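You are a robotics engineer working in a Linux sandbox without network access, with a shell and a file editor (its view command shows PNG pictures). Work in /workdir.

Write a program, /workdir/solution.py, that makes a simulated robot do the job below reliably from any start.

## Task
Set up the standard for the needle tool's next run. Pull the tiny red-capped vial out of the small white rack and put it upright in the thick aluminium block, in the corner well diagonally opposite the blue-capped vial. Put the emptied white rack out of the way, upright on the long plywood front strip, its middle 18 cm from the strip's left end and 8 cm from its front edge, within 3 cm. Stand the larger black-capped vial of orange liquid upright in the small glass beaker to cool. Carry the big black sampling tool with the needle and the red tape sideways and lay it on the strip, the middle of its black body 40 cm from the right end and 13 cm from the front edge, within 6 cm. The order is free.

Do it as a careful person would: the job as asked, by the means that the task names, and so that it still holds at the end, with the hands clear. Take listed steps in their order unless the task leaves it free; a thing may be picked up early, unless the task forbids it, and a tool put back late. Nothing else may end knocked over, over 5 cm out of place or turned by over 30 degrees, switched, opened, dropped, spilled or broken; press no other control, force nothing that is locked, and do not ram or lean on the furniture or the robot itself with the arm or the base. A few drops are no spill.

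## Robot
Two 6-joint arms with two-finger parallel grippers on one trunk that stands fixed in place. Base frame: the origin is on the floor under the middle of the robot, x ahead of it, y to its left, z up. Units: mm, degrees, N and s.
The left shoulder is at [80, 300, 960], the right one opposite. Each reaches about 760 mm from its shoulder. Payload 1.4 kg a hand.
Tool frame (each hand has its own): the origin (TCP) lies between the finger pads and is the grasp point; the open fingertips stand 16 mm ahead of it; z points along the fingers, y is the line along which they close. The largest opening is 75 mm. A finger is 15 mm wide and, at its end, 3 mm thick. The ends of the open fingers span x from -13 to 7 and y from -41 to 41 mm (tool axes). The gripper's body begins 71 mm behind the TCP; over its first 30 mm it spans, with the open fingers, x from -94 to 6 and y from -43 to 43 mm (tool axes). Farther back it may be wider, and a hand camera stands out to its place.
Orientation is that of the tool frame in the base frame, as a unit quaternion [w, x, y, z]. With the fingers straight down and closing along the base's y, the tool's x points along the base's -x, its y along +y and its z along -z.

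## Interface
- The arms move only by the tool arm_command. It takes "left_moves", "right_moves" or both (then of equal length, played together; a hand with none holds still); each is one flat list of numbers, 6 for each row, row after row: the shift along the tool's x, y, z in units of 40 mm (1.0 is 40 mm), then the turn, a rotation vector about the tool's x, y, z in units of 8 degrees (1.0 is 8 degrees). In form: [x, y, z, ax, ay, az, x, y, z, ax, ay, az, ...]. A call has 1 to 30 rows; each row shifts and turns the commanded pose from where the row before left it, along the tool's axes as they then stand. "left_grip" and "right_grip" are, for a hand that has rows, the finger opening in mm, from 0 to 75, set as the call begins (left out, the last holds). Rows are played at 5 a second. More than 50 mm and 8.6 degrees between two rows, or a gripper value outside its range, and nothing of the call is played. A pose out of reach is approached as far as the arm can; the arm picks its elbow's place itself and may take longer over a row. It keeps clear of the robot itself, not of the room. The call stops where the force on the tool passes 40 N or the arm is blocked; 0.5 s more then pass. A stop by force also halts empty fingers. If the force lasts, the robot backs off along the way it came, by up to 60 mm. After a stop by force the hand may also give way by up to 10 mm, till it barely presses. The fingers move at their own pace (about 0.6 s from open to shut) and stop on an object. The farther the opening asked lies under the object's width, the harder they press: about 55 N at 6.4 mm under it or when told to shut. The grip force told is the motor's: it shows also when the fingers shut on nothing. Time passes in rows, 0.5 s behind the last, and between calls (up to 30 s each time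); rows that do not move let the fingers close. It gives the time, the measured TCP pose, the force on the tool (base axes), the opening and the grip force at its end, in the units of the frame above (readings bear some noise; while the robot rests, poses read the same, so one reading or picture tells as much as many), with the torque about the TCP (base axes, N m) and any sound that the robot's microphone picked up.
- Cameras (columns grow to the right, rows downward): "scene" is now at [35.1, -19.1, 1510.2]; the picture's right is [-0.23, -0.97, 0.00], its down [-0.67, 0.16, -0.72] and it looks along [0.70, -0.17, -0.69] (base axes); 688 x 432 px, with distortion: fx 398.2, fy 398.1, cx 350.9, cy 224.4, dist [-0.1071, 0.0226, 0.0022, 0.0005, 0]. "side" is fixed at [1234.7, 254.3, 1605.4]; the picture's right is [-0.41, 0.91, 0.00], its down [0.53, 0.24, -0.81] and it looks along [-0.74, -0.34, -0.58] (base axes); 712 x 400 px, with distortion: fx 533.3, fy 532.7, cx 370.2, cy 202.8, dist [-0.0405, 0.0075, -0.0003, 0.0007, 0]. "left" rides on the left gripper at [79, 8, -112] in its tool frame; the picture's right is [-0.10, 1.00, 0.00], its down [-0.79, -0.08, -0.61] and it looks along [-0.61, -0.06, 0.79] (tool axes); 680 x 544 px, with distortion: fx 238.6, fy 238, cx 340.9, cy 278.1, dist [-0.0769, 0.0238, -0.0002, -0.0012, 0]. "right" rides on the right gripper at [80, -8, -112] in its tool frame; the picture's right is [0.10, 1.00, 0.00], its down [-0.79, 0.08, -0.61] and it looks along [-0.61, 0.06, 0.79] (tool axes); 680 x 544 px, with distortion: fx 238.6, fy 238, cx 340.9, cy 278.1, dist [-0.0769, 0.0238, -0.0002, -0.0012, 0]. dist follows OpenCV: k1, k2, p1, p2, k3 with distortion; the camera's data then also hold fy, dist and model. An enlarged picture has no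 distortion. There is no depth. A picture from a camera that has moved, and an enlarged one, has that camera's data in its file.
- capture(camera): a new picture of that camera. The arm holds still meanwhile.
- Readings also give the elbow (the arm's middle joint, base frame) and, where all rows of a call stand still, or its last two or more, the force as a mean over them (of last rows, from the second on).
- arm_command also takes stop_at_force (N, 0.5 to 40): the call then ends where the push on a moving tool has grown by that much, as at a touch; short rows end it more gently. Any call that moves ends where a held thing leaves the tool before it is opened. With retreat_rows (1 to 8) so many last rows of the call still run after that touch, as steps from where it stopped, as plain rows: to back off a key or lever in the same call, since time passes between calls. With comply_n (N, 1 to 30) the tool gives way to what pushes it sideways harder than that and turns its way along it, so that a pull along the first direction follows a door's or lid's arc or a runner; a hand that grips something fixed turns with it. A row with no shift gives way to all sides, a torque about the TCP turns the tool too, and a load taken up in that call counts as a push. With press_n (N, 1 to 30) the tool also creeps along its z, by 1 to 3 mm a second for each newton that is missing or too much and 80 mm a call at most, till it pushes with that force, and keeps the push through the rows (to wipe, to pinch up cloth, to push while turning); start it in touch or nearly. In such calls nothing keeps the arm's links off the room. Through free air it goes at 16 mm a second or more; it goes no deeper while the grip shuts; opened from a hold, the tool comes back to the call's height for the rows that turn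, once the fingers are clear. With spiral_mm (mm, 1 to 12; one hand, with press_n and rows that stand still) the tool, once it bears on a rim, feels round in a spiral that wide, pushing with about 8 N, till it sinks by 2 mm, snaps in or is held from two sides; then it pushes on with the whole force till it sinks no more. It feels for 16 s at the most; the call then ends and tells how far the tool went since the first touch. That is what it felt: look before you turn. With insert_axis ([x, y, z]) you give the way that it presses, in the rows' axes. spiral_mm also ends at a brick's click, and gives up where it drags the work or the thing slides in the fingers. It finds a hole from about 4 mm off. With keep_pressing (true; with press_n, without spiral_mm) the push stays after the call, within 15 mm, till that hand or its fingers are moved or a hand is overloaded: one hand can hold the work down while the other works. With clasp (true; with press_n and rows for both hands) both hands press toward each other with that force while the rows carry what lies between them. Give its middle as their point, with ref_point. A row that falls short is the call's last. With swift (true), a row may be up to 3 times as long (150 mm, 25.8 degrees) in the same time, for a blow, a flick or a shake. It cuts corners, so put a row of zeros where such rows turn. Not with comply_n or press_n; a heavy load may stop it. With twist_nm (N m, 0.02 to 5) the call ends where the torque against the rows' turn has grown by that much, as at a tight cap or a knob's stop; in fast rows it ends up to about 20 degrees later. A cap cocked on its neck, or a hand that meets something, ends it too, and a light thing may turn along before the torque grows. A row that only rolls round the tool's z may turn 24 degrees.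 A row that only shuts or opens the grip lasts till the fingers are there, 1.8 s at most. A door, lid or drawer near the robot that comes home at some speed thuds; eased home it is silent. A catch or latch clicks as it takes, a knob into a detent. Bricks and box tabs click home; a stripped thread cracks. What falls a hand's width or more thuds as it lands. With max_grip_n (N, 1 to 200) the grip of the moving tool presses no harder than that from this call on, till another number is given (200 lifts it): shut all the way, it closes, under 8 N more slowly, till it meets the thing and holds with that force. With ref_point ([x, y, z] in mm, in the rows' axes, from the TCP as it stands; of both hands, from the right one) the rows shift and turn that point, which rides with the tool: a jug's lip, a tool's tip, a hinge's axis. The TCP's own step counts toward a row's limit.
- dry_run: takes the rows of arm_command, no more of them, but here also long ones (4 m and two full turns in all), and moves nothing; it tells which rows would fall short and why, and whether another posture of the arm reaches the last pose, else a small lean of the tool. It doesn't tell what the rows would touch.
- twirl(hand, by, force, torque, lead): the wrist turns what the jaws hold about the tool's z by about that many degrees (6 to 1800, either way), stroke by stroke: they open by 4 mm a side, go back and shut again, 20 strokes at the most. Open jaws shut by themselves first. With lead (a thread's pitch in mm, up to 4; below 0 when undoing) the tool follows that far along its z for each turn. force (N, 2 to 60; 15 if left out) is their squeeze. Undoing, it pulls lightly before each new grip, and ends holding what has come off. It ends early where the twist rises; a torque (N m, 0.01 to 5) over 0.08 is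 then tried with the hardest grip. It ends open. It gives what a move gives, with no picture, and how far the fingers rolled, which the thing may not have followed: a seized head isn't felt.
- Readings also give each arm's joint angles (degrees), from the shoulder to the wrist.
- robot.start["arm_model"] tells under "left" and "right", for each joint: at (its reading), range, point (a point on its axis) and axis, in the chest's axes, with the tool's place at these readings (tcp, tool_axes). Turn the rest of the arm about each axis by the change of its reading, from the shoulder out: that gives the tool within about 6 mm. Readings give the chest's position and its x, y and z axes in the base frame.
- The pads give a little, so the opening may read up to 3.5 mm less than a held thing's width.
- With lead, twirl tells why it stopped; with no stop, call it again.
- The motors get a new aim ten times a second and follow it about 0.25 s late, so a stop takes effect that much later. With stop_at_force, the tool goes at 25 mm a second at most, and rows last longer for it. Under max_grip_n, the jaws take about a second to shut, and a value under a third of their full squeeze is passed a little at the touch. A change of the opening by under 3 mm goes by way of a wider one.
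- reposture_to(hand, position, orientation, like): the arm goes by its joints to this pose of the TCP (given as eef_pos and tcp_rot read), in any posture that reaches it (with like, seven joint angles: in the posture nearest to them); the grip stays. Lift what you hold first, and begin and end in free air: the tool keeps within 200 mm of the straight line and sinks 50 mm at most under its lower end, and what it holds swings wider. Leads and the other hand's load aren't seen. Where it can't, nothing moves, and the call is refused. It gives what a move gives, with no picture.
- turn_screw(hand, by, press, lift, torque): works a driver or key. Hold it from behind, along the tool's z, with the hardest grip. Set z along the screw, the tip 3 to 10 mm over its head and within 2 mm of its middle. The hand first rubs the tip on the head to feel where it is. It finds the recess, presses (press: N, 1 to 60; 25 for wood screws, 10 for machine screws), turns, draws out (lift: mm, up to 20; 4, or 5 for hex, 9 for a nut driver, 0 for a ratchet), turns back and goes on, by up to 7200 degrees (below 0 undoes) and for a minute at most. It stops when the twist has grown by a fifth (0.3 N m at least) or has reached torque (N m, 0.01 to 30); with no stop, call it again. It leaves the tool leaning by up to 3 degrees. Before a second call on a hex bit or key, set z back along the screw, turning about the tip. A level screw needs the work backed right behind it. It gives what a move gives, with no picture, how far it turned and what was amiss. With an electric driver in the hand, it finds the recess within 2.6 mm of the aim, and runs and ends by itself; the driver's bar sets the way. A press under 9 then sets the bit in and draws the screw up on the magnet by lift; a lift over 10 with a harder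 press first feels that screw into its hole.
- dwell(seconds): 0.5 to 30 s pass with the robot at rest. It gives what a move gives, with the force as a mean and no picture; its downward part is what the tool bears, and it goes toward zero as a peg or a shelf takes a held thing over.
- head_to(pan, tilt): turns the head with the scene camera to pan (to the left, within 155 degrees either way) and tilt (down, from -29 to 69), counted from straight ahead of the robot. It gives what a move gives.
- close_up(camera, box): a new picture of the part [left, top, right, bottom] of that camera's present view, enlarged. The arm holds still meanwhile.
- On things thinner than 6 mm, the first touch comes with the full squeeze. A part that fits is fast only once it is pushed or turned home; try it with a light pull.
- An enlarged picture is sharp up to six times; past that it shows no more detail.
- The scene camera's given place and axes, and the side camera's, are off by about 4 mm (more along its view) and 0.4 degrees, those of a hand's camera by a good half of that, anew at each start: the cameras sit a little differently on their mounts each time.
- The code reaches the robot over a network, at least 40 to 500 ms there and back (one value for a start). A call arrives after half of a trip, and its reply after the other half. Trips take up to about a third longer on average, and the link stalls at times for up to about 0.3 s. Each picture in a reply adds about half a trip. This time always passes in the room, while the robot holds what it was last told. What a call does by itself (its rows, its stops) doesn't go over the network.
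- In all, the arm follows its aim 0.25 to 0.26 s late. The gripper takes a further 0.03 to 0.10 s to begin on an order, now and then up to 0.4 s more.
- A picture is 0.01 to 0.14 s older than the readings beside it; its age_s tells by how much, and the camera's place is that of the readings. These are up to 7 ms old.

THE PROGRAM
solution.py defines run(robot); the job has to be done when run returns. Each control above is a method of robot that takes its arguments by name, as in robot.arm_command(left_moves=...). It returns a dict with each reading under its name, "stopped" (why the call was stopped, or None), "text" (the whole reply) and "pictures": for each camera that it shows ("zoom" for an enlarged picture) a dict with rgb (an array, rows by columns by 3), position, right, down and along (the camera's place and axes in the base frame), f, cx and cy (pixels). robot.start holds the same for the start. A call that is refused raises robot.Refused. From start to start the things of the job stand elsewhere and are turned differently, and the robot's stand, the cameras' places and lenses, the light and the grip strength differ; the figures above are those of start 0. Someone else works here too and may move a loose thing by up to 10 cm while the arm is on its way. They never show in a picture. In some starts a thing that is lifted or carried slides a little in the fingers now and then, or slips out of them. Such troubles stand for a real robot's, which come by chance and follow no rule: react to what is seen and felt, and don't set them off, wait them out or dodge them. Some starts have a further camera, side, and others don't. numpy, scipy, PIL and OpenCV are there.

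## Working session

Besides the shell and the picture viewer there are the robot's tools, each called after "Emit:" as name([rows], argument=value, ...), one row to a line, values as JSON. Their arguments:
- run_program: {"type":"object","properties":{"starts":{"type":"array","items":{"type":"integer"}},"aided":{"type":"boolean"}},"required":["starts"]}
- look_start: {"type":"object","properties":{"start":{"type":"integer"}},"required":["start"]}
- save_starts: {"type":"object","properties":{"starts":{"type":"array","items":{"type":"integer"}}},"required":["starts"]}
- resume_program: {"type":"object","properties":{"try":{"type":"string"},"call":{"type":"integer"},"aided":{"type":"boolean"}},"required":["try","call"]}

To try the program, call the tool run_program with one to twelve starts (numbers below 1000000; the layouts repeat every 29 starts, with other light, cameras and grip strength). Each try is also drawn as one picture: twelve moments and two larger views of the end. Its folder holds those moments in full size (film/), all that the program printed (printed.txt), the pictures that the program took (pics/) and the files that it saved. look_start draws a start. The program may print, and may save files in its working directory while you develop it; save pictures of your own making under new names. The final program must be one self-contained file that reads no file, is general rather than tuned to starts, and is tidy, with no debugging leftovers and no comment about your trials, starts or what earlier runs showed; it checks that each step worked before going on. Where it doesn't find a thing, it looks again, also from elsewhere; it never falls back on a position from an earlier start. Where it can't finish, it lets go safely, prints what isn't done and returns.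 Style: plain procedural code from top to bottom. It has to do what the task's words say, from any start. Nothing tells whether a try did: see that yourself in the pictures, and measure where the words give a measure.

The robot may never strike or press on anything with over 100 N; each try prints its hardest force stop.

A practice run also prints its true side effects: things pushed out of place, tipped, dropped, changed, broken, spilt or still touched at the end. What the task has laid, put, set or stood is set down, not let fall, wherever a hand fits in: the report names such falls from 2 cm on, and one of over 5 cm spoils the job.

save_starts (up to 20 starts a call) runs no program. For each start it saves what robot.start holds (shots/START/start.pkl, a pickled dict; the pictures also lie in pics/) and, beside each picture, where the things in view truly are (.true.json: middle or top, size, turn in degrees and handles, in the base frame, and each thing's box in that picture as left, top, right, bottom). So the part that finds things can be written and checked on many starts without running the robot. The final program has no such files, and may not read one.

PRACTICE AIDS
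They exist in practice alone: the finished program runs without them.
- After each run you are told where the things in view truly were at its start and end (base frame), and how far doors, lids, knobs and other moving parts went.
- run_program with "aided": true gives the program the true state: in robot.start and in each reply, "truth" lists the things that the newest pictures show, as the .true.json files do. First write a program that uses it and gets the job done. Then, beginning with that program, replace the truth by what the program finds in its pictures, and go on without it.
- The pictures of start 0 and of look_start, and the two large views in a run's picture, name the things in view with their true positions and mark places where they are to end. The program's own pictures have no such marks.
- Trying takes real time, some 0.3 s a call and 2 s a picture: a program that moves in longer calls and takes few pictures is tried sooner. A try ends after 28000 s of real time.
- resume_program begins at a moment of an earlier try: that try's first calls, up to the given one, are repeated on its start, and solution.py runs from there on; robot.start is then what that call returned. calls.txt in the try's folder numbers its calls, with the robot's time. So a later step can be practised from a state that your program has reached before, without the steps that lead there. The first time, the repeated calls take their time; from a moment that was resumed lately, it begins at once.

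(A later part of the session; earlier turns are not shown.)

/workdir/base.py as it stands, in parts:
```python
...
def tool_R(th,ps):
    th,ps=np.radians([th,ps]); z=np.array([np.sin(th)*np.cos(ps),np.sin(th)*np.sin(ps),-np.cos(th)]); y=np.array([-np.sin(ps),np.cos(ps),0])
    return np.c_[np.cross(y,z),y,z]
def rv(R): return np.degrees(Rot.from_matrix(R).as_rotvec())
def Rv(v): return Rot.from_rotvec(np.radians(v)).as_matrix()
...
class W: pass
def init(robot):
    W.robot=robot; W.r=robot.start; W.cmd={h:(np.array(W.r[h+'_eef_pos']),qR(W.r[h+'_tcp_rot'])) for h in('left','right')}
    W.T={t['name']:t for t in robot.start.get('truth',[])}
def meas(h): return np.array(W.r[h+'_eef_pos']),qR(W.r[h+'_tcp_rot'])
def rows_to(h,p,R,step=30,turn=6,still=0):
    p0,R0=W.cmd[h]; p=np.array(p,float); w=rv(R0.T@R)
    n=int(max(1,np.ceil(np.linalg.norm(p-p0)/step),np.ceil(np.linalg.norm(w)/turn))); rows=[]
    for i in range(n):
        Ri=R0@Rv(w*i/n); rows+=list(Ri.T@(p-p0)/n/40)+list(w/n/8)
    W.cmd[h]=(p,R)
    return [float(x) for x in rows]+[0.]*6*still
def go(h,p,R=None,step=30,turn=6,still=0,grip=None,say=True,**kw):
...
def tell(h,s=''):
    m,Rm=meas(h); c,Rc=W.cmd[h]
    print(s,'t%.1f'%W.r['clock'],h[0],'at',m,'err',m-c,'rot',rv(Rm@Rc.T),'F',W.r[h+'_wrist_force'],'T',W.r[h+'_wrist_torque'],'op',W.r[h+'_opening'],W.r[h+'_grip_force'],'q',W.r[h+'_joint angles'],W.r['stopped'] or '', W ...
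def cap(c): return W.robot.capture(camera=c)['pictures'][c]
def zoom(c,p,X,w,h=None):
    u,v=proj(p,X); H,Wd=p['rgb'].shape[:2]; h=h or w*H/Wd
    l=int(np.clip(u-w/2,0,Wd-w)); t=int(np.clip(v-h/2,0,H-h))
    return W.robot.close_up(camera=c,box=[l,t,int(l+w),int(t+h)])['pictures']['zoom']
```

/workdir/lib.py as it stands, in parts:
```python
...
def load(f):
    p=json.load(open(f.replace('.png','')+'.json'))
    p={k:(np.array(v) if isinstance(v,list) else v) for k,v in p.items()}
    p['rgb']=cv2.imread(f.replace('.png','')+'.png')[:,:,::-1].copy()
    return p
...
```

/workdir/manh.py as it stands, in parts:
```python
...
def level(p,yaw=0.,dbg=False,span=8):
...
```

View /tmp/a.png

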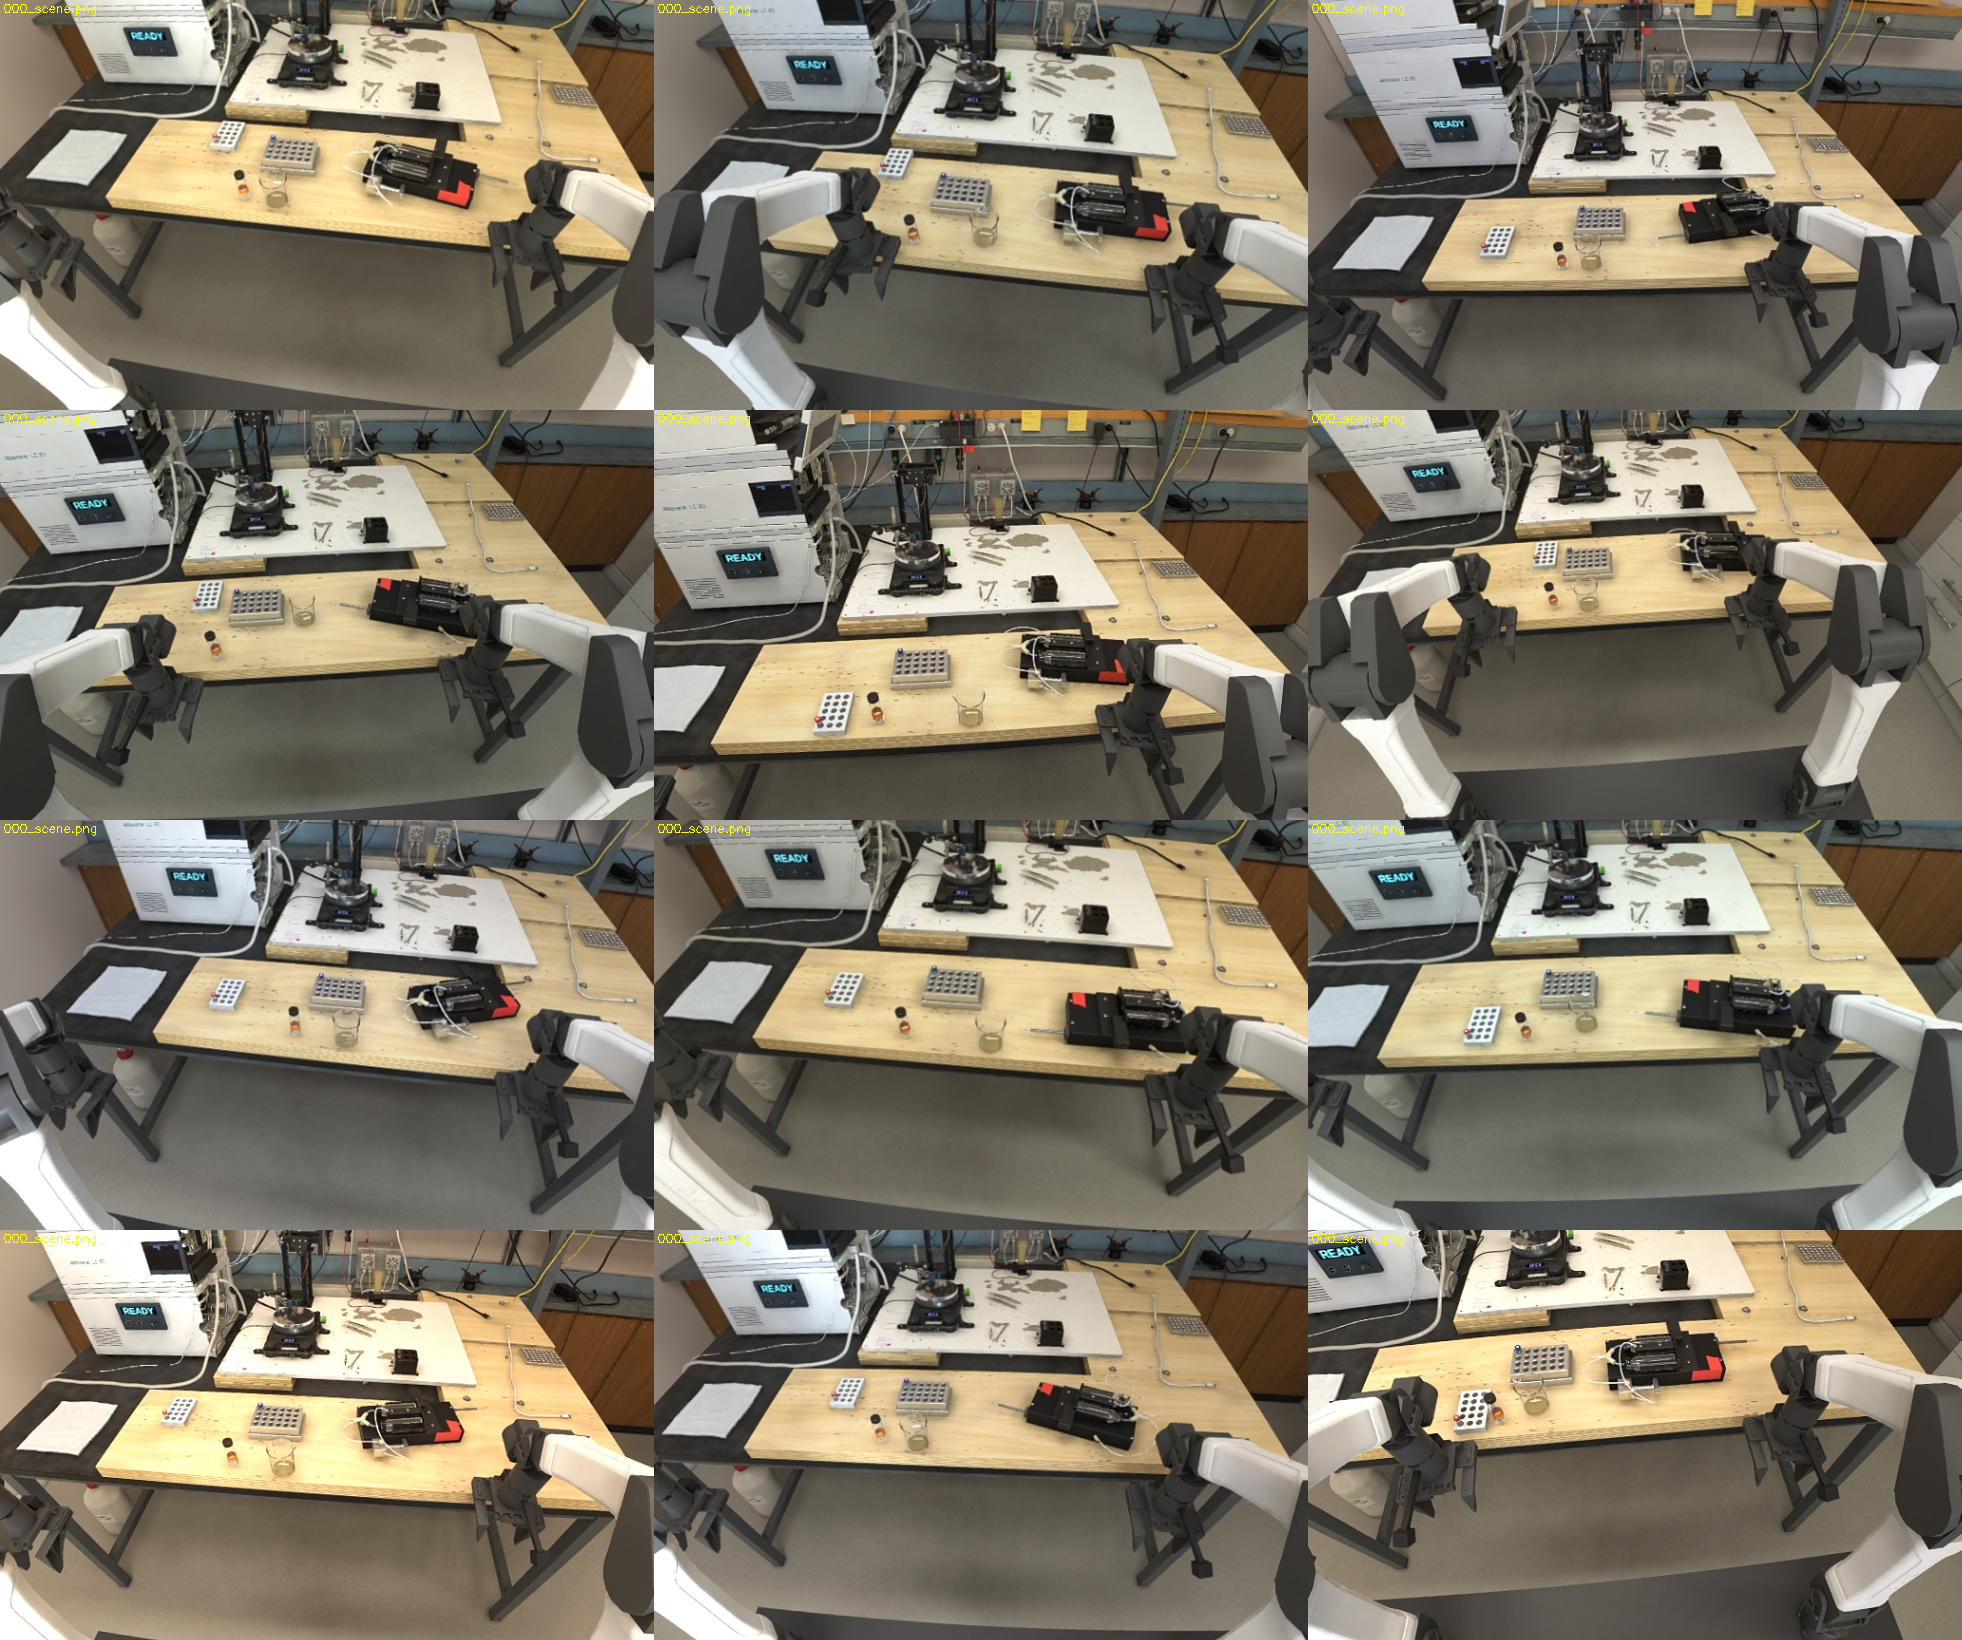

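```bash
cd /workdir; python3 -c "
import pickle,json
for s in range(0,40):
    d=pickle.load(open(f'shots/{s}/start.pkl','rb')); p=d['pictures']
    if s<29: print(s,d['left_eef_pos'],d['left_joint angles'],d['right_eef_pos'],p['scene']['position'],p['scene']['f'],p['scene']['rgb'].shape[:2],p['left']['f'],p['left']['rgb'].shape[:2])
"; python3 - <<'E'
import json
for s in (0,2,15): 
    j=json.load(open(f'/workdir/shots/{s}/pics/000_scene.true.json'))
    print([ (t['name'][:14],t.get('centre'),t.get('yaw')) for t in j['things'] if 'solv' in t['name'] or 'needle' in t['name'] or 'plung' in t['name']])
E
```

```text
0 [396.4, 299.3, 887.9] [0.3, 26.6, 0.0, 92.8, 60.7, 90.4, -0.2] [396.6, -303.5, 884.2] [  35.1  -19.1 1510.2] 398.2 (432, 688) 238.6 (544, 680)
1 [249.4, 595.4, 886.6] [-51.5, 25.4, 0.0, 94.9, 59.4, 90.4, -51.3] [396.7, -301.8, 884.6] [  30.4    9.4 1499.9] 379.7 (432, 688) 238.6 (544, 680)
2 [399.1, 298.4, 885.3] [0.1, 26.7, 0.0, 93.1, 59.7, 89.7, -0.3] [397.9, -300.2, 884.4] [  34.4   -3.2 1505.4] 402.5 (432, 688) 238.6 (544, 680)
3 [397.1, 301.0, 885.5] [-0.3, 26.6, 0.0, 93.3, 60.0, 89.6, -0.2] [393.6, -299.8, 884.1] [  29.2   -7.4 1498.1] 361.3 (432, 688) 238.6 (544, 680)
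4 [265.2, 590.8, 884.7] [-49.2, 27.1, 0.0, 92.9, 59.9, 90.5, -49.1] [398.1, -299.7, 884.7] [  33.7    8.  1504.6] 361.2 (432, 688) 238.6 (544, 680)
5 [308.6, 299.5, 885.6] [0.3, 7.8, 0.0, 118.1, 53.3, 90.2, -0.3] [306.5, -302.2, 884.6] [  31.1   10.1 1501.2] 366.4 (432, 688) 238.6 (544, 680)
6 [394.0, 300.1, 888.4] [0.2, 26.7, 0.0, 92.7, 61.4, 90.4, -0.2] [397.3, -296.6, 883.2] [  34.1   -6.  1504.9] 395.8 (432, 688) 238.6 (544, 680)
7 [286.9, 572.4, 893.5] [-44.9, 26.0, 0.0, 92.3, 60.7, 90.7, -44.7] [397.8, -300.5, 884.7] [  38.1   -1.6 1511.9] 350.7 (432, 688) 238.6 (544, 680)
8 [306.5, 300.3, 885.0] [-0.3, 7.8, 0.0, 118.3, 53.6, 89.6, -0.3] [306.4, -300.0, 884.5] [  28.9  -12.2 1498.5] 333.8 (432, 688) 238.6 (544, 680)
9 [252.4, 595.2, 888.0] [-51.0, 25.5, 0.0, 94.4, 59.5, 90.7, -50.9] [308.3, -300.4, 884.7] [  25.2    2.7 1492.8] 335.5 (432, 688) 238.6 (544, 680)
10 [397.7, 297.7, 885.3] [0.2, 26.7, 0.0, 93.2, 59.9, 89.6, -0.3] [397.0, -299.7, 884.4] [  38.5  -12.1 1514.1] 377.6 (432, 688) 238.6 (544, 680)
11 [307.2, 300.2, 884.9] [0.4, 7.9, 0.0, 118.3, 53.5, 90.6, -0.2] [307.3, -298.7, 884.3] [  32.6   -6.3 1502.9] 355.9 (432, 688) 238.6 (544, 680)
12 [300.8, 561.0, 887.0] [-42.3, 27.2, 0.0, 92.1, 60.1, 90.5, -42.2] [397.4, -302.1, 884.4] [  41.    -6.7 1518.3] 402.6 (432, 688) 238.6 (544, 680)
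13 [396.9, 302.1, 885.3] [-0.3, 26.7, 0.0, 93.2, 60.1, 90.1, -0.2] [396.3, -300.7, 884.2] [  28.5   -5.9 1496.9] 332.5 (432, 688) 238.6 (544, 680)
14 [270.1, 587.5, 883.8] [-48.3, 27.5, 0.0, 92.4, 60.2, 90.6, -48.1] [398.4, -298.1, 884.3] [  31.9   11.3 1502.5] 347.0 (432, 688) 238.6 (544, 680)
15 [290.9, 571.8, 883.4] [-44.4, 28.2, 0.0, 91.5, 60.5, 90.5, -44.3] [397.7, -302.7, 884.2] [  33.9   11.  1505.5] 390.0 (432, 688) 238.6 (544, 680)
16 [265.5, 587.0, 886.6] [-48.8, 26.0, 0.0, 93.9, 59.5, 90.5, -48.6] [307.6, -300.5, 884.6] [  29.9    7.5 1499.1] 388.5 (432, 688) 238.6 (544, 680)
17 [277.4, 582.2, 883.7] [-46.9, 27.7, 0.0, 92.2, 60.2, 90.7, -46.8] [397.3, -298.2, 884.1] [  30.8   -5.8 1500. ] 383.6 (432, 688) 238.6 (544, 680)
18 [397.8, 298.3, 885.6] [0.3, 26.6, 0.0, 93.2, 59.9, 89.9, -0.3] [306.3, -300.1, 884.5] [  32.7   11.5 1503.7] 349.4 (432, 688) 238.6 (544, 680)
19 [242.4, 604.3, 881.8] [-53.2, 26.6, 0.0, 94.2, 59.2, 90.4, -53.0] [394.2, -300.2, 884.3] [  36.6   13.6 1511. ] 324.6 (432, 688) 238.6 (544, 680)
20 [307.2, 300.0, 885.4] [-0.1, 7.8, 0.0, 118.2, 53.5, 89.7, -0.3] [305.8, -300.1, 884.3] [  37.4    1.8 1507.2] 397.1 (432, 688) 238.6 (544, 680)
21 [265.9, 582.8, 895.5] [-48.3, 25.7, 0.0, 92.4, 62.1, 90.6, -47.9] [306.1, -300.6, 884.7] [  29.2   -3.1 1497.7] 372.3 (432, 688) 238.6 (544, 680)
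22 [245.9, 603.6, 891.7] [-52.7, 25.6, 0.0, 93.3, 60.3, 90.5, -52.5] [398.4, -298.6, 887.5] [  35.     6.5 1506.5] 366.5 (432, 688) 238.6 (544, 680)
23 [272.0, 585.1, 887.9] [-47.9, 26.3, 0.0, 93.1, 59.8, 90.3, -47.8] [397.4, -300.3, 885.7] [  30.1    2.9 1498.9] 399.2 (432, 688) 238.6 (544, 680)
24 [305.5, 300.7, 884.3] [0.1, 8.0, 0.0, 118.4, 53.6, 90.3, -0.3] [303.8, -299.9, 884.2] [  24.3  -10.5 1492.6] 329.9 (432, 688) 238.6 (544, 680)
25 [252.7, 599.6, 885.7] [-51.4, 26.4, 0.0, 93.6, 59.5, 90.6, -51.4] [306.2, -302.3, 884.4] [  31.5    3.9 1501. ] 368.6 (432, 688) 238.6 (544, 680)
26 [394.1, 300.9, 886.9] [-0.4, 26.7, 0.0, 92.9, 61.1, 89.5, -0.3] [398.5, -299.6, 884.5] [2.9800e+01 9.0000e-01 1.4984e+03] 374.7 (432, 688) 238.6 (544, 680)
27 [305.9, 300.1, 884.8] [-0.3, 7.8, 0.0, 118.3, 53.6, 89.6, -0.2] [304.8, -302.6, 883.9] [  26.8    3.  1494.6] 368.1 (432, 688) 238.6 (544, 680)
28 [304.8, 300.2, 888.3] [0.2, 7.7, 0.0, 117.8, 54.7, 90.3, -0.3] [306.8, -300.3, 884.6] [  23.8   -6.9 1491.6] 391.8 (432, 688) 238.6 (544, 680)
[('needle samplin', [659.0, -202.0, 948.0], 8.0), ('syringe plunge', [600.0, -159.0, 931.0], None), ('solvent vial', [635.0, -148.0, 961.0], 8.0), ('solvent vial c', [634.0, -142.0, 961.0], 8.0), ('solvent vial', [687.0, -141.0, 961.0], 8.0)]
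[('needle samplin', [622.0, -224.0, 948.0], -170.0), ('solvent vial', [596.0, -286.0, 961.0], -170.0), ('solvent vial c', [597.0, -293.0, 961.0], -170.0), ('solvent vial', [648.0, -277.0, 961.0], -170.0), ('solvent vial c', [649.0, -283.0, 961.0], -170.0)]
[('needle samplin', [707.0, -237.0, 948.0], 19.0), ('syringe plunge', [641.0, -205.0, 931.0], None), ('solvent vial', [673.0, -189.0, 961.0], 19.0), ('solvent vial c', [671.0, -183.0, 961.0], 19.0), ('solvent vial', [724.0, -172.0, 961.0], 19.0), ('solvent vial c', [722.0, -166.0, 961.0], 19.0)]
```

```bash
cd /workdir; cat > kin.py <<'E'
def ik(h,p,R):
    w=np.asarray(p)-R@[43.9,0,166.2]-[60,300 if h=='left' else -300,960]
    a=np.arctan2(w[1],w[0]); er=np.array([np.cos(a),np.sin(a),0]); et=np.array([-np.sin(a),np.cos(a),0]); z=R[:,2]
    ph=np.arctan2(z@er,z[2])%(2*np.pi); r=np.hypot(w[0],w[1])-20-74.1*np.sin(ph); u=w[2]-74.1*np.cos(ph)
    D=np.hypot(r,u); g=np.arccos(np.clip((D*D-264**2-252.2**2)/(2*264*252.2),-1,1))
    q2=np.arctan2(r,u)-np.arctan2(252.2*np.sin(g),264+252.2*np.cos(g)); q4=g+np.radians(13.75)
    x0=np.cross(et,np.sin(ph)*er+[0,0,np.cos(ph)])
    return np.degrees([a,q2,q4,ph-q2-q4,np.arcsin(z@et),np.arctan2(np.cross(x0,R[:,0])@z,x0@R[:,0])]),D
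def fk(h,q):
    a,q2,q4,q5,yw,ro=np.radians(q); er=np.array([np.cos(a),np.sin(a),0]); et=np.array([-np.sin(a),np.cos(a),0]); ez=np.array([0,0,1.])
    d=lambda t: np.sin(t)*er+np.cos(t)*ez; ph=q2+q4+q5
    w=np.array([60,300 if h=='left' else -300,960])+20*er+264*d(q2)+252.2*d(q2+q4-np.radians(13.75))+74.1*d(ph)
    z=np.cos(yw)*d(ph)+np.sin(yw)*et; x0=np.cross(et,d(ph)); x=np.cos(ro)*x0+np.sin(ro)*np.cross(z,x0)
    R=np.c_[x,np.cross(z,x),z]; return w+R@[43.9,0,166.2],R
def jgo(h,q,grip=None):
    q0=ik(h,*W.cmd[h])[0]; q=np.array(q,float); n=int(np.abs(q-q0).max()/3.5)+1; rows=[]
    for i in range(1,n+1): rows+=rows_to(h,*fk(h,q0+(q-q0)*i/n),step=45,turn=8)
    for i in range(0,len(rows),180): W.r=W.robot.arm_command(**{h+'_moves':rows[i:i+180]},**({h+'_grip':grip} if grip is not None else {}))
    tell(h,'jgo')
W.C={'left':np.eye(3),'right':np.eye(3)}; W.d={'left':np.zeros(3),'right':np.zeros(3)}
def calib(h):
    p=cap(h); E,sd=level(p); Rm=meas(h)[1]; W.C[h]=Rm.T@E@Rm; print('calib',h,rv(E),'tool',rv(W.C[h]),'q',ik(h,*meas(h))[0]); return p
def true(h):
    p,R=meas(h); return p+W.d[h],R@W.C[h]
def goto(h,p,R,tol=1.0,it=4,**kw):
    p=np.array(p,float)-W.d[h]; R=R@W.C[h].T
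    D=ik(h,p,R)[1]
    if D>513: print('OUT OF REACH',D); raise SystemExit
    m,Rm=meas(h); c,Rc=W.cmd[h]
    go(h,p+W.off[h],R,say=False,**kw)
    for i in range(it):
        if W.r['stopped']: break
        m,Rm=meas(h); e=p-m
        if np.linalg.norm(e)<tol: break
        c,Rc=W.cmd[h]; go(h,c+e,R@Rm.T@Rc,say=False)
    m,Rm=meas(h); tell(h,'goto D%.0f res %s'%(D,m-p))
W.off={'left':np.zeros(3),'right':np.zeros(3)}
E
cat > e2.py <<'E'
def run(robot):
    init(robot); h='right'; T=W.T
    for hh in ('left','right'):
        q=ik(hh,*meas(hh))[0]; print(q,W.r[hh+'_joint angles'],fk(hh,q)[0]-meas(hh)[0])
        jgo(hh,[q[0],-20,110,45,0,0])
    t=T['needle sampling tool']; yaw=t['yaw']; Rz=Rv([0,0,yaw]); o=np.array(t['centre'])*[1,1,0]+Rz@[10.2,56.6,0]
    L=lambda u,v,z: o+Rz@[u,v,z]
    far=abs(yaw)<90; ps=yaw if far else (yaw%360)-180
    calib(h)
    for th,pp,ps2 in [(20,[430,-230,1090],10),(35,[470,-230,1060],0),(30,[440,-400,1060],50),(30,[440,-60,1060],-35)]:
        goto(h,pp,tool_R(th,ps2),it=0); p=calib(h); zoom(h,p,L(10,-30,950),230); zoom(h,p,L(30,-50,955),114)
    th=45; R=tool_R(th,ps); g=L(75 if far else 68,-62,955)-R@[-3,0,5]
    goto(h,g+[-30,0,70],R,grip=50); p=calib(h); zoom(h,p,L(60,-62,955),150)
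    goto(h,g+[0,0,30],R); p=calib(h); zoom(h,p,L(60,-62,955),150)
    goto(h,g,R,step=10); p=calib(h); zoom(h,p,L(60,-62,955),150); s=cap('side'); zoom('side',s,g,150)
    go(h,W.cmd[h][0],grip=0,still=5)
    for i in range(6): go(h,W.cmd[h][0]+[0,0,12],step=6,still=2)
    zoom(h,p,L(60,-62,955),250); zoom('side',s,g,250)
    print([t for t in W.robot.capture(camera='side')['truth'] if 'needle' in t['name']])
    for i in range(3): go(h,W.cmd[h][0]+[0,-30,0],step=10,still=2)
    print([t for t in W.robot.capture(camera='side')['truth'] if 'needle' in t['name']])
    for i in range(6): go(h,W.cmd[h][0]+[0,0,-12],step=6,still=2)
    go(h,W.cmd[h][0],grip=50,still=5); go(h,W.cmd[h][0]+[0,0,60])
E
cat base.py manh.py kin.py e2.py > solution.py
```

```text
(no output)
```

Emit:
run_program(starts=[5,11], aided=true)

```text
start 5: the program ran to its end; ended at 14 s after 15 calls; force stops 0; side effects: none; picture: runs/005_start5/film.png
truly, at the start (base frame, mm): red-capped standard vial middle [612.0, 345.0, 926.0], turned -90.0 degrees; front right well of the vial block top [523.0, 95.0, 926.0], turned -90.0 degrees; reaction vial middle [430.0, 220.0, 942.0], turned -90.0 degrees; small beaker middle [450.0, 75.0, 944.0], turned -52.0 degrees; white vial rack middle [648.0, 327.0, 915.0], turned -90.0 degrees; plywood front strip top [521.0, -85.0, 907.0], turned -90.0 degrees; needle sampling tool middle [528.0, -214.0, 948.0], turned -2.0 degrees; reaction vial cap middle [430.0, 220.0, 975.0], turned -90.0 degrees; syringe plunger middle [477.0, -161.0, 931.0], slid to 0.0 (shut 0.0, open 30.0); solvent vial middle [514.0, -157.0, 961.0], turned -2.0 degrees; aluminum vial block middle [550.0, 140.0, 927.0], turned -90.0 degrees; solvent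 vial cap middle [514.0, -151.0, 961.0], turned -2.0 degrees; sample vial middle [577.0, 185.0, 942.0], turned -90.0 degrees; vial cap middle [577.0, 185.0, 958.0], turned -90.0 degrees; solvent vial middle [567.0, -159.0, 961.0], turned -2.0 degrees; vial cap middle [612.0, 345.0, 942.0], turned -90.0 degrees
truly, at the end (base frame, mm): red-capped standard vial middle [612.0, 345.0, 926.0], turned -90.0 degrees; front right well of the vial block top [523.0, 95.0, 926.0], turned -90.0 degrees; reaction vial middle [430.0, 220.0, 942.0], turned -90.0 degrees; small beaker middle [450.0, 75.0, 944.0], turned -52.0 degrees; white vial rack middle [648.0, 327.0, 915.0], turned -90.0 degrees; plywood front strip top [521.0, -85.0, 907.0], turned -90.0 degrees; needle sampling tool middle [528.0, -214.0, 948.0], turned -2.0 degrees; reaction vial cap middle [430.0, 220.0, 975.0], turned -90.0 degrees; vial cap middle [577.0, 185.0, 958.0], turned -90.0 degrees; sample vial middle [577.0, 185.0, 942.0], turned -90.0 degrees; solvent vial middle [514.0, -157.0, 961.0], turned -2.0 degrees; vial cap middle [612.0, 345.0, 942.0], turned -90.0 degrees; syringe plunger middle [477.0, -161.0, 931.0], slid to 0.0 (shut 0.0, open 30.0); aluminum vial block middle [550.0, 140.0, 927.0], turned -90.0 degrees; solvent vial middle [567.0, -159.0, 961.0], turned -2.0 degrees; solvent vial cap middle [514.0, -151.0, 961.0], turned -2.0 degrees
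truly, parts that move: syringe plunger slides from 0 (shut) to 30 (open) mm: 0 at the start, 0 to 0 on the way, 0 at the end
[ -0.3   7.8 118.1  53.4   0.2   0.4] [0.3, 7.8, 0.0, 118.1, 53.3, 90.2, -0.3] [ 0.  0. -0.]
jgo t2.2 l at [ 370.6  298.3 1060.6] err [-2.9  0.1 -6.5] rot [-0.   1.5 -0.2] F [1.1, -1.1, -0.1] T [0.07, 0.1, 0.03] op 74.8 0.0 q [0.2, -19.7, 0.0, 110.5, 45.6, 89.7, -0.2]  
[ -0.2   7.8 118.4  53.4  -0.5  -0.2] [-0.2, 7.9, 0.0, 118.3, 53.5, 90.4, -0.2] [-0.  0.  0.]
jgo t4.5 r at [ 371.4 -301.3 1060.7] err [-2.2 -0.1 -6.4] rot [0.  1.3 0.1] F [-0.4, -1.0, -2.6] T [-0.02, -0.03, 0.01] op 74.9 0.1 q [-0.2, -19.6, 0.0, 110.5, 45.3, 89.9, -0.1]  
calib right [-1.7  0.5  0.7] tool [ 0.8  0.5 -1.7] q [ -0.3 -19.6 110.5  45.4   0.2  -0.1]
goto D485 res [-0.6 -2.4  2. ] t6.9 r at [ 429.4 -232.4 1092. ] err [-0.6 -2.4  2. ] rot [-0.1 -0.5 -0.2] F [1.9, -0.6, 1.5] T [0.03, 0.01, 0.0] op 74.9 0.1 q [9.9, 20.1, 0.0, 54.1, 84.8, 89.4, 1.7]  
calib right [-1.7  0.2  1.3] tool [ 1.   0.5 -1.8] q [ 9.9 20.1 54.1 84.7  0.5  1.8]
goto D435 res [ 1.1 -0.4 -1.5] t9.1 r at [ 471.1 -230.4 1058.5] err [ 1.1 -0.4 -1.5] rot [0.4 0.6 0.2] F [5.7, 1.1, 3.6] T [-0.02, 0.06, 0.08] op 74.9 0.1 q [10.3, 11.3, 0.0, 78.2, 55.9, 94.5, 10.3]  
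calib right [-1.9  0.1  2.1] tool [ 0.3  0.2 -2.8] q [10.3 11.2 78.3 55.9 -4.4 10.2]
goto D484 res [-0.1  3.9  0.4] t12.8 r at [ 439.9 -396.1 1060.4] err [-0.1  3.9  0.4] rot [-0.4 -0.2 -1.2] F [-6.0, 4.0, -5.1] T [-0.07, -0.05, -0.06] op 74.9 0.0 q [-20.5, 24.3, 0.0, 56.6, 87.6, 62.1, -63.8]  
calib right [-0.9  0.1  1.6] tool [-0.3  0.7 -1.6] q [-20.5  24.2  56.7  87.6  27.9 -63.8]
OUT OF REACH 524.6819270085512

start 11: the program ran to its end; ended at 12 s after 15 calls; force stops 0; side effects: none; picture: runs/005_start11/film.png
truly, at the start (base frame, mm): red-capped standard vial middle [625.0, 289.0, 926.0], turned -90.0 degrees; front right well of the vial block top [573.0, 95.0, 926.0], turned -90.0 degrees; reaction vial middle [480.0, 220.0, 942.0], turned -90.0 degrees; small beaker middle [567.0, 29.0, 944.0], turned -86.0 degrees; white vial rack middle [661.0, 271.0, 915.0], turned -90.0 degrees; plywood front strip top [571.0, -85.0, 907.0], turned -90.0 degrees; needle sampling tool middle [599.0, -238.0, 948.0], turned 162.0 degrees; reaction vial cap middle [480.0, 220.0, 975.0], turned -90.0 degrees; solvent vial cap middle [544.0, -286.0, 961.0], turned 162.0 degrees; solvent vial middle [546.0, -280.0, 961.0], turned 162.0 degrees; solvent vial cap middle [595.0, -303.0, 961.0], turned 162.0 degrees; solvent vial middle [597.0, -297.0, 961.0], turned 162.0 degrees; vial cap middle [625.0, 289.0, 942.0], turned -90.0 degrees; syringe plunger middle [632.0, -303.0, 931.0], slid to 0.0 (shut 0.0, open 30.0); aluminum vial block middle [600.0, 140.0, 927.0], turned -90.0 degrees; vial cap middle [627.0, 185.0, 958.0], turned -90.0 degrees
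truly, at the end (base frame, mm): red-capped standard vial middle [625.0, 289.0, 926.0], turned -90.0 degrees; front right well of the vial block top [573.0, 95.0, 926.0], turned -90.0 degrees; reaction vial middle [480.0, 220.0, 942.0], turned -90.0 degrees; small beaker middle [567.0, 29.0, 944.0], turned -86.0 degrees; white vial rack middle [661.0, 271.0, 915.0], turned -90.0 degrees; plywood front strip top [571.0, -85.0, 907.0], turned -90.0 degrees; needle sampling tool middle [599.0, -238.0, 948.0], turned 162.0 degrees; solvent vial cap middle [544.0, -286.0, 961.0], turned 162.0 degrees; reaction vial cap middle [480.0, 220.0, 975.0], turned -90.0 degrees; solvent vial cap middle [595.0, -303.0, 961.0], turned 162.0 degrees; solvent vial middle [546.0, -280.0, 961.0], turned 162.0 degrees; solvent vial middle [597.0, -297.0, 961.0], turned 162.0 degrees; syringe plunger middle [632.0, -303.0, 931.0], slid to 0.0 (shut 0.0, open 30.0); vial cap middle [625.0, 289.0, 942.0], turned -90.0 degrees; vial cap middle [627.0, 185.0, 958.0], turned -90.0 degrees; aluminum vial block middle [600.0, 140.0, 927.0], turned -90.0 degrees
truly, parts that move: syringe plunger slides from 0 (shut) to 30 (open) mm: 0 at the start, 0 to 0 on the way, 0 at the end
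[ -0.4   7.8 118.3  53.4   0.6   0.2] [0.4, 7.9, 0.0, 118.3, 53.5, 90.6, -0.2] [ 0.  0. -0.]
jgo t2.2 l at [ 372.5  297.7 1062.7] err [-1.  -0.2 -4.4] rot [-0.1  1.2 -0. ] F [2.0, -1.0, 0.6] T [0.01, 0.04, 0.07] op 74.9 0.1 q [0.4, -19.3, 0.0, 109.9, 45.6, 90.0, 0.1]  
[  0.1   8.  118.3  53.4   0.5  -0.3] [0.0, 7.9, 0.0, 118.3, 53.3, 89.5, -0.3] [ 0.  0. -0.]
jgo t4.6 r at [ 369.9 -300.8 1062.2] err [-3.7 -1.2 -4.9] rot [-0.   1.3 -0.1] F [-0.1, 0.8, -3.2] T [0.01, -0.03, -0.08] op 75.0 0.1 q [-0.2, -19.9, 0.0, 110.4, 45.8, 89.8, -0.2]  
calib right [ 0.9  1.8 -2.5] tool [1.1 1.8 2.4] q [ -0.2 -19.9 110.3  45.9   0.1  -0.1]
goto D481 res [-0.8 -2.1  0.9] t6.7 r at [ 429.2 -232.1 1090.9] err [-0.8 -2.1  0.9] rot [-0.1 -0.4 -0.6] F [-6.5, -1.8, -6.6] T [0.0, -0.12, -0.02] op 75.0 0.1 q [10.4, 18.3, 0.0, 57.3, 82.2, 89.4, -1.5]  
calib right [-0.8  1.6 -2.8] tool [1.5 1.7 2.5] q [10.3 18.3 57.3 82.2  0.6 -1.6]
goto D430 res [ 1.  -0.6 -1.3] t8.5 r at [ 471.  -230.6 1058.7] err [ 1.  -0.6 -1.3] rot [-0.2  0.5  0.3] F [3.2, -0.2, 2.0] T [0.0, 0.07, 0.1] op 75.0 0.0 q [10.9, 10.2, 0.0, 80.0, 54.0, 94.9, 6.0]  
calib right [ 0.   1.7 -2.7] tool [1.5 1.7 2.2] q [10.9 10.1 80.1 53.9 -4.9  6.1]
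goto D483 res [-1.1  4.4  0.7] t11.8 r at [ 438.9 -395.6 1060.7] err [-1.1  4.4  0.7] rot [-0.3 -0.5 -1.4] F [1.7, 0.7, 0.2] T [-0.05, -0.05, -0.08] op 75.0 0.0 q [-21.2, 23.1, 0.0, 58.5, 87.4, 59.9, -69.7]  
calib right [ 0.7  3.1 -2.2] tool [-1.3  1.4  3.4] q [-21.2  23.1  58.6  87.3  30.  -69.5]
OUT OF REACH 529.6137074056568
```

```bash
cd /workdir; sed -i 's/(30,\[440,-60,1060\],-35)/(40,[430,-120,1060],-25)/' e2.py; cat base.py manh.py kin.py e2.py > solution.py
```

```text
(no output)
```

Emit:
run_program(starts=[5,11], aided=true)

```text
start 5: the program ran to its end; ended at 65 s after 64 calls; force stops 0; side effects: sampler was dragged, not carried; picture: runs/006_start5/film.png
truly, at the start (base frame, mm): red-capped standard vial middle [612.0, 345.0, 926.0], turned -90.0 degrees; front right well of the vial block top [523.0, 95.0, 926.0], turned -90.0 degrees; reaction vial middle [430.0, 220.0, 942.0], turned -90.0 degrees; small beaker middle [450.0, 75.0, 944.0], turned -52.0 degrees; white vial rack middle [648.0, 327.0, 915.0], turned -90.0 degrees; plywood front strip top [521.0, -85.0, 907.0], turned -90.0 degrees; needle sampling tool middle [528.0, -214.0, 948.0], turned -2.0 degrees; reaction vial cap middle [430.0, 220.0, 975.0], turned -90.0 degrees; syringe plunger middle [477.0, -161.0, 931.0], slid to 0.0 (shut 0.0, open 30.0); solvent vial middle [514.0, -157.0, 961.0], turned -2.0 degrees; aluminum vial block middle [550.0, 140.0, 927.0], turned -90.0 degrees; solvent vial cap middle [514.0, -151.0, 961.0], turned -2.0 degrees; sample vial middle [577.0, 185.0, 942.0], turned -90.0 degrees; vial cap middle [577.0, 185.0, 958.0], turned -90.0 degrees; solvent vial middle [567.0, -159.0, 961.0], turned -2.0 degrees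; vial cap middle [612.0, 345.0, 942.0], turned -90.0 degrees
truly, at the end (base frame, mm): red-capped standard vial middle [612.0, 345.0, 926.0], turned -90.0 degrees; front right well of the vial block top [523.0, 95.0, 926.0], turned -90.0 degrees; reaction vial middle [430.0, 220.0, 942.0], turned -90.0 degrees; small beaker middle [450.0, 75.0, 944.0], turned -52.0 degrees; white vial rack middle [648.0, 327.0, 915.0], turned -90.0 degrees; plywood front strip top [521.0, -85.0, 907.0], turned -90.0 degrees; needle sampling tool middle [504.0, -301.0, 948.0], turned -3.0 degrees; solvent vial middle [543.0, -246.0, 961.0], turned -3.0 degrees; solvent vial middle [490.0, -244.0, 961.0], turned -3.0 degrees; solvent vial cap middle [544.0, -240.0, 961.0], turned -3.0 degrees; reaction vial cap middle [430.0, 220.0, 975.0], turned -90.0 degrees; solvent vial cap middle [491.0, -237.0, 961.0], turned -3.0 degrees; syringe plunger middle [454.0, -247.0, 931.0], slid to 0.0 (shut 0.0, open 30.0); vial cap middle [577.0, 185.0, 958.0], turned -90.0 degrees; sample vial middle [577.0, 185.0, 942.0], turned -90.0 degrees; vial cap middle [612.0, 345.0, 942.0], turned -90.0 degrees
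truly, parts that move: syringe plunger slides from 0 (shut) to 30 (open) mm: 0 at the start, 0 to 0 on the way, 0 at the end
] op 25.7 55.0 q [9.5, 34.9, 0.0, 66.4, 44.1, 97.8, 12.6]  
 t47.4 r at [ 577.6 -227.1  971.8] err [ -8.6  -2.1 -34. ] rot [-1.   5.  -1.3] F [-6.9, -2.1, -10.8] T [-0.08, -0.55, -0.07] op 25.8 54.4 q [9.5, 35.8, 0.0, 63.1, 47.6, 97.8, 12.2]  
[{'name': 'needle sampling tool', 'centre': [493.0, -218.0, 954.0], 'size': [236.0, 390.0, 83.0], 'yaw': -4.0, 'tilt': 3, 'foot_top_z': [903.0, 1005.0]}]
 t49.5 r at [ 579.6 -250.9  968.7] err [ -6.6   4.1 -37.1] rot [-0.   5.6 -1. ] F [6.4, 1.6, -4.6] T [0.03, -0.29, -0.14] op 25.8 55.4 q [6.2, 35.8, 0.0, 63.7, 47.1, 94.9, 9.8]  
 t51.1 r at [ 579.4 -280.6  966.4] err [ -6.8   4.4 -39.4] rot [ 0.5  5.8 -1.1] F [7.3, 1.5, -3.9] T [0.04, -0.25, -0.12] op 25.8 55.1 q [2.3, 35.3, 0.0, 65.0, 46.4, 92.4, 7.0]  
 t52.7 r at [ 579.2 -310.7  966.2] err [ -7.    4.3 -39.6] rot [ 0.5  5.9 -1.1] F [7.4, 1.1, -4.8] T [0.02, -0.29, -0.14] op 25.8 54.9 q [-1.4, 35.2, 0.0, 65.2, 46.3, 90.3, 3.9]  
[{'name': 'needle sampling tool', 'centre': [494.0, -299.0, 949.0], 'size': [236.0, 390.0, 83.0], 'yaw': -4.0, 'tilt': 1, 'foot_top_z': [906.0, 992.0]}]
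 t54.3 r at [ 578.  -310.8  968.1] err [ -8.2   4.2 -25.7] rot [ 0.5  4.7 -1.1] F [7.8, 1.0, 0.2] T [-0.14, 0.21, -0.16] op 25.8 55.1 q [-1.4, 33.6, 0.0, 67.7, 44.1, 90.4, 3.9]  
 t55.7 r at [ 577.9 -310.8  967.7] err [ -8.3   4.2 -14.1] rot [ 0.4  3.6 -1.1] F [6.3, 1.2, 1.1] T [-0.07, 0.57, -0.16] op 25.7 54.8 q [-1.4, 32.5, 0.0, 70.0, 41.9, 90.4, 3.9]  
 t57.1 r at [ 580.3 -311.2  961.9] err [-5.9  3.8 -7.9] rot [ 0.4  2.7 -1. ] F [7.5, 1.4, 5.1] T [-0.19, 0.46, -0.16] op 25.7 55.0 q [-1.4, 32.1, 0.0, 72.2, 39.1, 90.4, 3.8]  
 t58.5 r at [ 580.6 -310.9  961.4] err [-5.6  4.1  3.6] rot [ 0.3  1.7 -1. ] F [5.6, 1.0, 6.6] T [-0.11, 0.39, -0.16] op 25.7 54.8 q [-1.4, 31.2, 0.0, 74.3, 37.0, 90.4, 3.8]  
 t59.9 r at [ 585.1 -311.5  960.5] err [-1.1  3.5 14.7] rot [ 0.1 -0.4 -0.6] F [1.5, 0.7, 9.0] T [-0.04, 0.5, -0.05] op 25.7 54.4 q [-1.4, 30.3, 0.0, 76.8, 33.1, 90.3, 3.3]  
 t61.3 r at [ 589.1 -311.7  959.9] err [ 2.9  3.3 26.1] rot [-0.  -2.2 -0.5] F [0.2, 1.5, 10.4] T [-0.08, 0.41, -0.03] op 25.7 55.4 q [-1.4, 29.9, 0.0, 78.4, 30.3, 90.3, 3.2]  
 t64.1 r at [ 589.  -310.3  961.3] err [ 2.8  4.7 27.5] rot [-0.  -2.3 -0.4] F [-0.3, -0.9, 0.5] T [0.0, -0.01, -0.03] op 49.9 0.1 q [-1.3, 29.7, 0.0, 78.3, 30.4, 90.3, 3.2]  
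 t65.1 r at [ 586.6 -312.2  994.5] err [0.4 2.8 0.7] rot [-0.  -0.7 -0.6] F [-8.8, 0.2, -4.1] T [0.07, -0.03, 0.03] op 49.9 0.1 q [-1.4, 30.7, 0.0, 68.6, 40.8, 90.5, 3.1]

start 11: the program ran to its end; ended at 58 s after 63 calls; force stops 0; side effects: sampler is still touched; sampler was dragged, not carried; picture: runs/006_start11/film.png
truly, at the start (base frame, mm): red-capped standard vial middle [625.0, 289.0, 926.0], turned -90.0 degrees; front right well of the vial block top [573.0, 95.0, 926.0], turned -90.0 degrees; reaction vial middle [480.0, 220.0, 942.0], turned -90.0 degrees; small beaker middle [567.0, 29.0, 944.0], turned -86.0 degrees; white vial rack middle [661.0, 271.0, 915.0], turned -90.0 degrees; plywood front strip top [571.0, -85.0, 907.0], turned -90.0 degrees; needle sampling tool middle [599.0, -238.0, 948.0], turned 162.0 degrees; reaction vial cap middle [480.0, 220.0, 975.0], turned -90.0 degrees; solvent vial cap middle [544.0, -286.0, 961.0], turned 162.0 degrees; solvent vial middle [546.0, -280.0, 961.0], turned 162.0 degrees; solvent vial cap middle [595.0, -303.0, 961.0], turned 162.0 degrees; solvent vial middle [597.0, -297.0, 961.0], turned 162.0 degrees; vial cap middle [625.0, 289.0, 942.0], turned -90.0 degrees; syringe plunger middle [632.0, -303.0, 931.0], slid to 0.0 (shut 0.0, open 30.0); aluminum vial block middle [600.0, 140.0, 927.0], turned -90.0 degrees; vial cap middle [627.0, 185.0, 958.0], turned -90.0 degrees
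truly, at the end (base frame, mm): red-capped standard vial middle [625.0, 289.0, 926.0], turned -90.0 degrees; front right well of the vial block top [573.0, 95.0, 926.0], turned -90.0 degrees; reaction vial middle [480.0, 220.0, 942.0], turned -90.0 degrees; small beaker middle [567.0, 29.0, 944.0], turned -86.0 degrees; white vial rack middle [661.0, 271.0, 915.0], turned -90.0 degrees; plywood front strip top [571.0, -85.0, 907.0], turned -90.0 degrees; needle sampling tool middle [576.0, -309.0, 948.0], turned 170.0 degrees; solvent vial middle [530.0, -359.0, 961.0], turned 170.0 degrees; solvent vial cap middle [529.0, -365.0, 961.0], turned 170.0 degrees; solvent vial middle [583.0, -368.0, 961.0], turned 170.0 degrees; solvent vial cap middle [581.0, -374.0, 961.0], turned 170.0 degrees; syringe plunger middle [619.0, -369.0, 931.0], slid to 0.0 (shut 0.0, open 30.0); reaction vial cap middle [480.0, 220.0, 975.0], turned -90.0 degrees; vial cap middle [625.0, 289.0, 942.0], turned -90.0 degrees; vial cap middle [627.0, 185.0, 958.0], turned -90.0 degrees; aluminum vial block middle [600.0, 140.0, 927.0], turned -90.0 degrees
truly, parts that move: syringe plunger slides from 0 (shut) to 30 (open) mm: 0 at the start, 0 to 0 on the way, 0 at the end
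p 25.8 53.0 q [17.1, 17.4, 0.0, 90.9, 36.6, 110.7, 25.7]  
 t41.8 r at [ 499.4 -204.5  980. ] err [23.6 14.9  8.6] rot [ 5.  -6.5 -3.5] F [-2.7, -2.5, -4.5] T [0.71, -0.7, -0.09] op 25.8 52.1 q [17.1, 17.4, 0.0, 89.2, 40.1, 109.8, 26.3]  
[{'name': 'needle sampling tool', 'centre': [566.0, -232.0, 951.0], 'size': [236.0, 390.0, 83.0], 'yaw': 162.0, 'tilt': 4, 'foot_top_z': [902.0, 1000.0]}]
 t43.6 r at [ 499.3 -223.3  981.4] err [23.5 26.1 10. ] rot [ 5.1 -5.9 -0.7] F [4.8, 3.8, 1.2] T [0.37, -0.59, 0.07] op 25.8 52.5 q [14.0, 15.9, 0.0, 90.8, 38.8, 106.5, 21.3]  
 t45.4 r at [ 499.1 -253.6  981.8] err [23.3 25.8 10.4] rot [ 5.  -5.7  0.2] F [4.2, 3.6, 2.1] T [0.33, -0.53, 0.08] op 25.8 52.2 q [9.5, 14.2, 0.0, 93.0, 37.3, 103.4, 16.6]  
 t46.9 r at [ 499.2 -284.8  981.8] err [23.4 24.6 10.4] rot [ 4.7 -5.8  0.4] F [4.0, 3.5, 2.4] T [0.34, -0.53, 0.13] op 25.8 52.4 q [4.8, 13.2, 0.0, 94.5, 35.9, 100.8, 12.4]  
[{'name': 'needle sampling tool', 'centre': [566.0, -302.0, 951.0], 'size': [236.0, 390.0, 83.0], 'yaw': 166.0, 'tilt': 4, 'foot_top_z': [901.0, 1001.0]}]
 t48.4 r at [ 495.6 -284.4  973.7] err [19.8 25.  14.3] rot [ 5.  -5.2  0.4] F [3.5, 3.3, 5.3] T [0.38, 0.2, 0.05] op 25.8 52.4 q [4.8, 12.9, 0.0, 96.4, 34.8, 100.5, 12.5]  
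 t49.7 r at [ 495.6 -284.3  972.8] err [19.8 25.1 25.4] rot [ 5.  -6.   0.7] F [3.9, 3.2, 11.0] T [0.35, 0.55, 0.0] op 25.8 52.6 q [4.8, 12.3, 0.0, 97.7, 33.3, 100.5, 12.3]  
 t51.1 r at [ 495.7 -284.6  972. ] err [19.9 24.8 36.6] rot [ 5.  -7.   0.8] F [0.5, 3.4, 13.6] T [0.37, 0.5, 0.01] op 25.8 52.2 q [4.8, 11.5, 0.0, 99.3, 31.4, 100.5, 12.2]  
 t52.4 r at [ 495.8 -284.7  971.4] err [20.  24.7 48. ] rot [ 4.8 -8.1  0.7] F [-3.6, 2.5, 18.2] T [0.41, 0.61, 0.04] op 25.8 52.1 q [4.9, 10.8, 0.0, 100.8, 29.6, 100.8, 12.2]  
 t53.8 r at [ 503.7 -287.3  970.4] err [27.9 22.1 59. ] rot [  4.1 -10.5   0.2] F [-5.2, 2.1, 18.0] T [0.47, 0.55, 0.05] op 25.8 52.6 q [4.9, 10.8, 0.0, 102.3, 25.8, 101.8, 12.1]  
 t55.1 r at [ 514.1 -290.8  969.9] err [38.3 18.6 70.5] rot [  3.3 -13.5  -0.4] F [-6.6, 2.6, 19.1] T [0.41, 0.5, 0.07] op 25.8 51.9 q [4.7, 11.1, 0.0, 103.7, 21.1, 103.0, 11.9]  
 t57.1 r at [ 523.7 -300.8  970.3] err [47.9  8.6 70.9] rot [  2.1 -15.7  -2.1] F [-4.4, 0.5, 15.0] T [0.22, 0.0, -0.05] op 49.8 0.1 q [4.0, 11.9, 0.0, 103.9, 18.0, 104.6, 11.9]  
 t58.0 r at [ 494.3 -301.6  974.8] err [18.5  7.8 15.4] rot [ 1.5 -6.2 -1.8] F [-5.4, -0.8, -0.3] T [0.06, -0.15, -0.11] op 50.0 0.6 q [4.0, 12.1, 0.0, 97.8, 33.5, 104.3, 11.8]
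```

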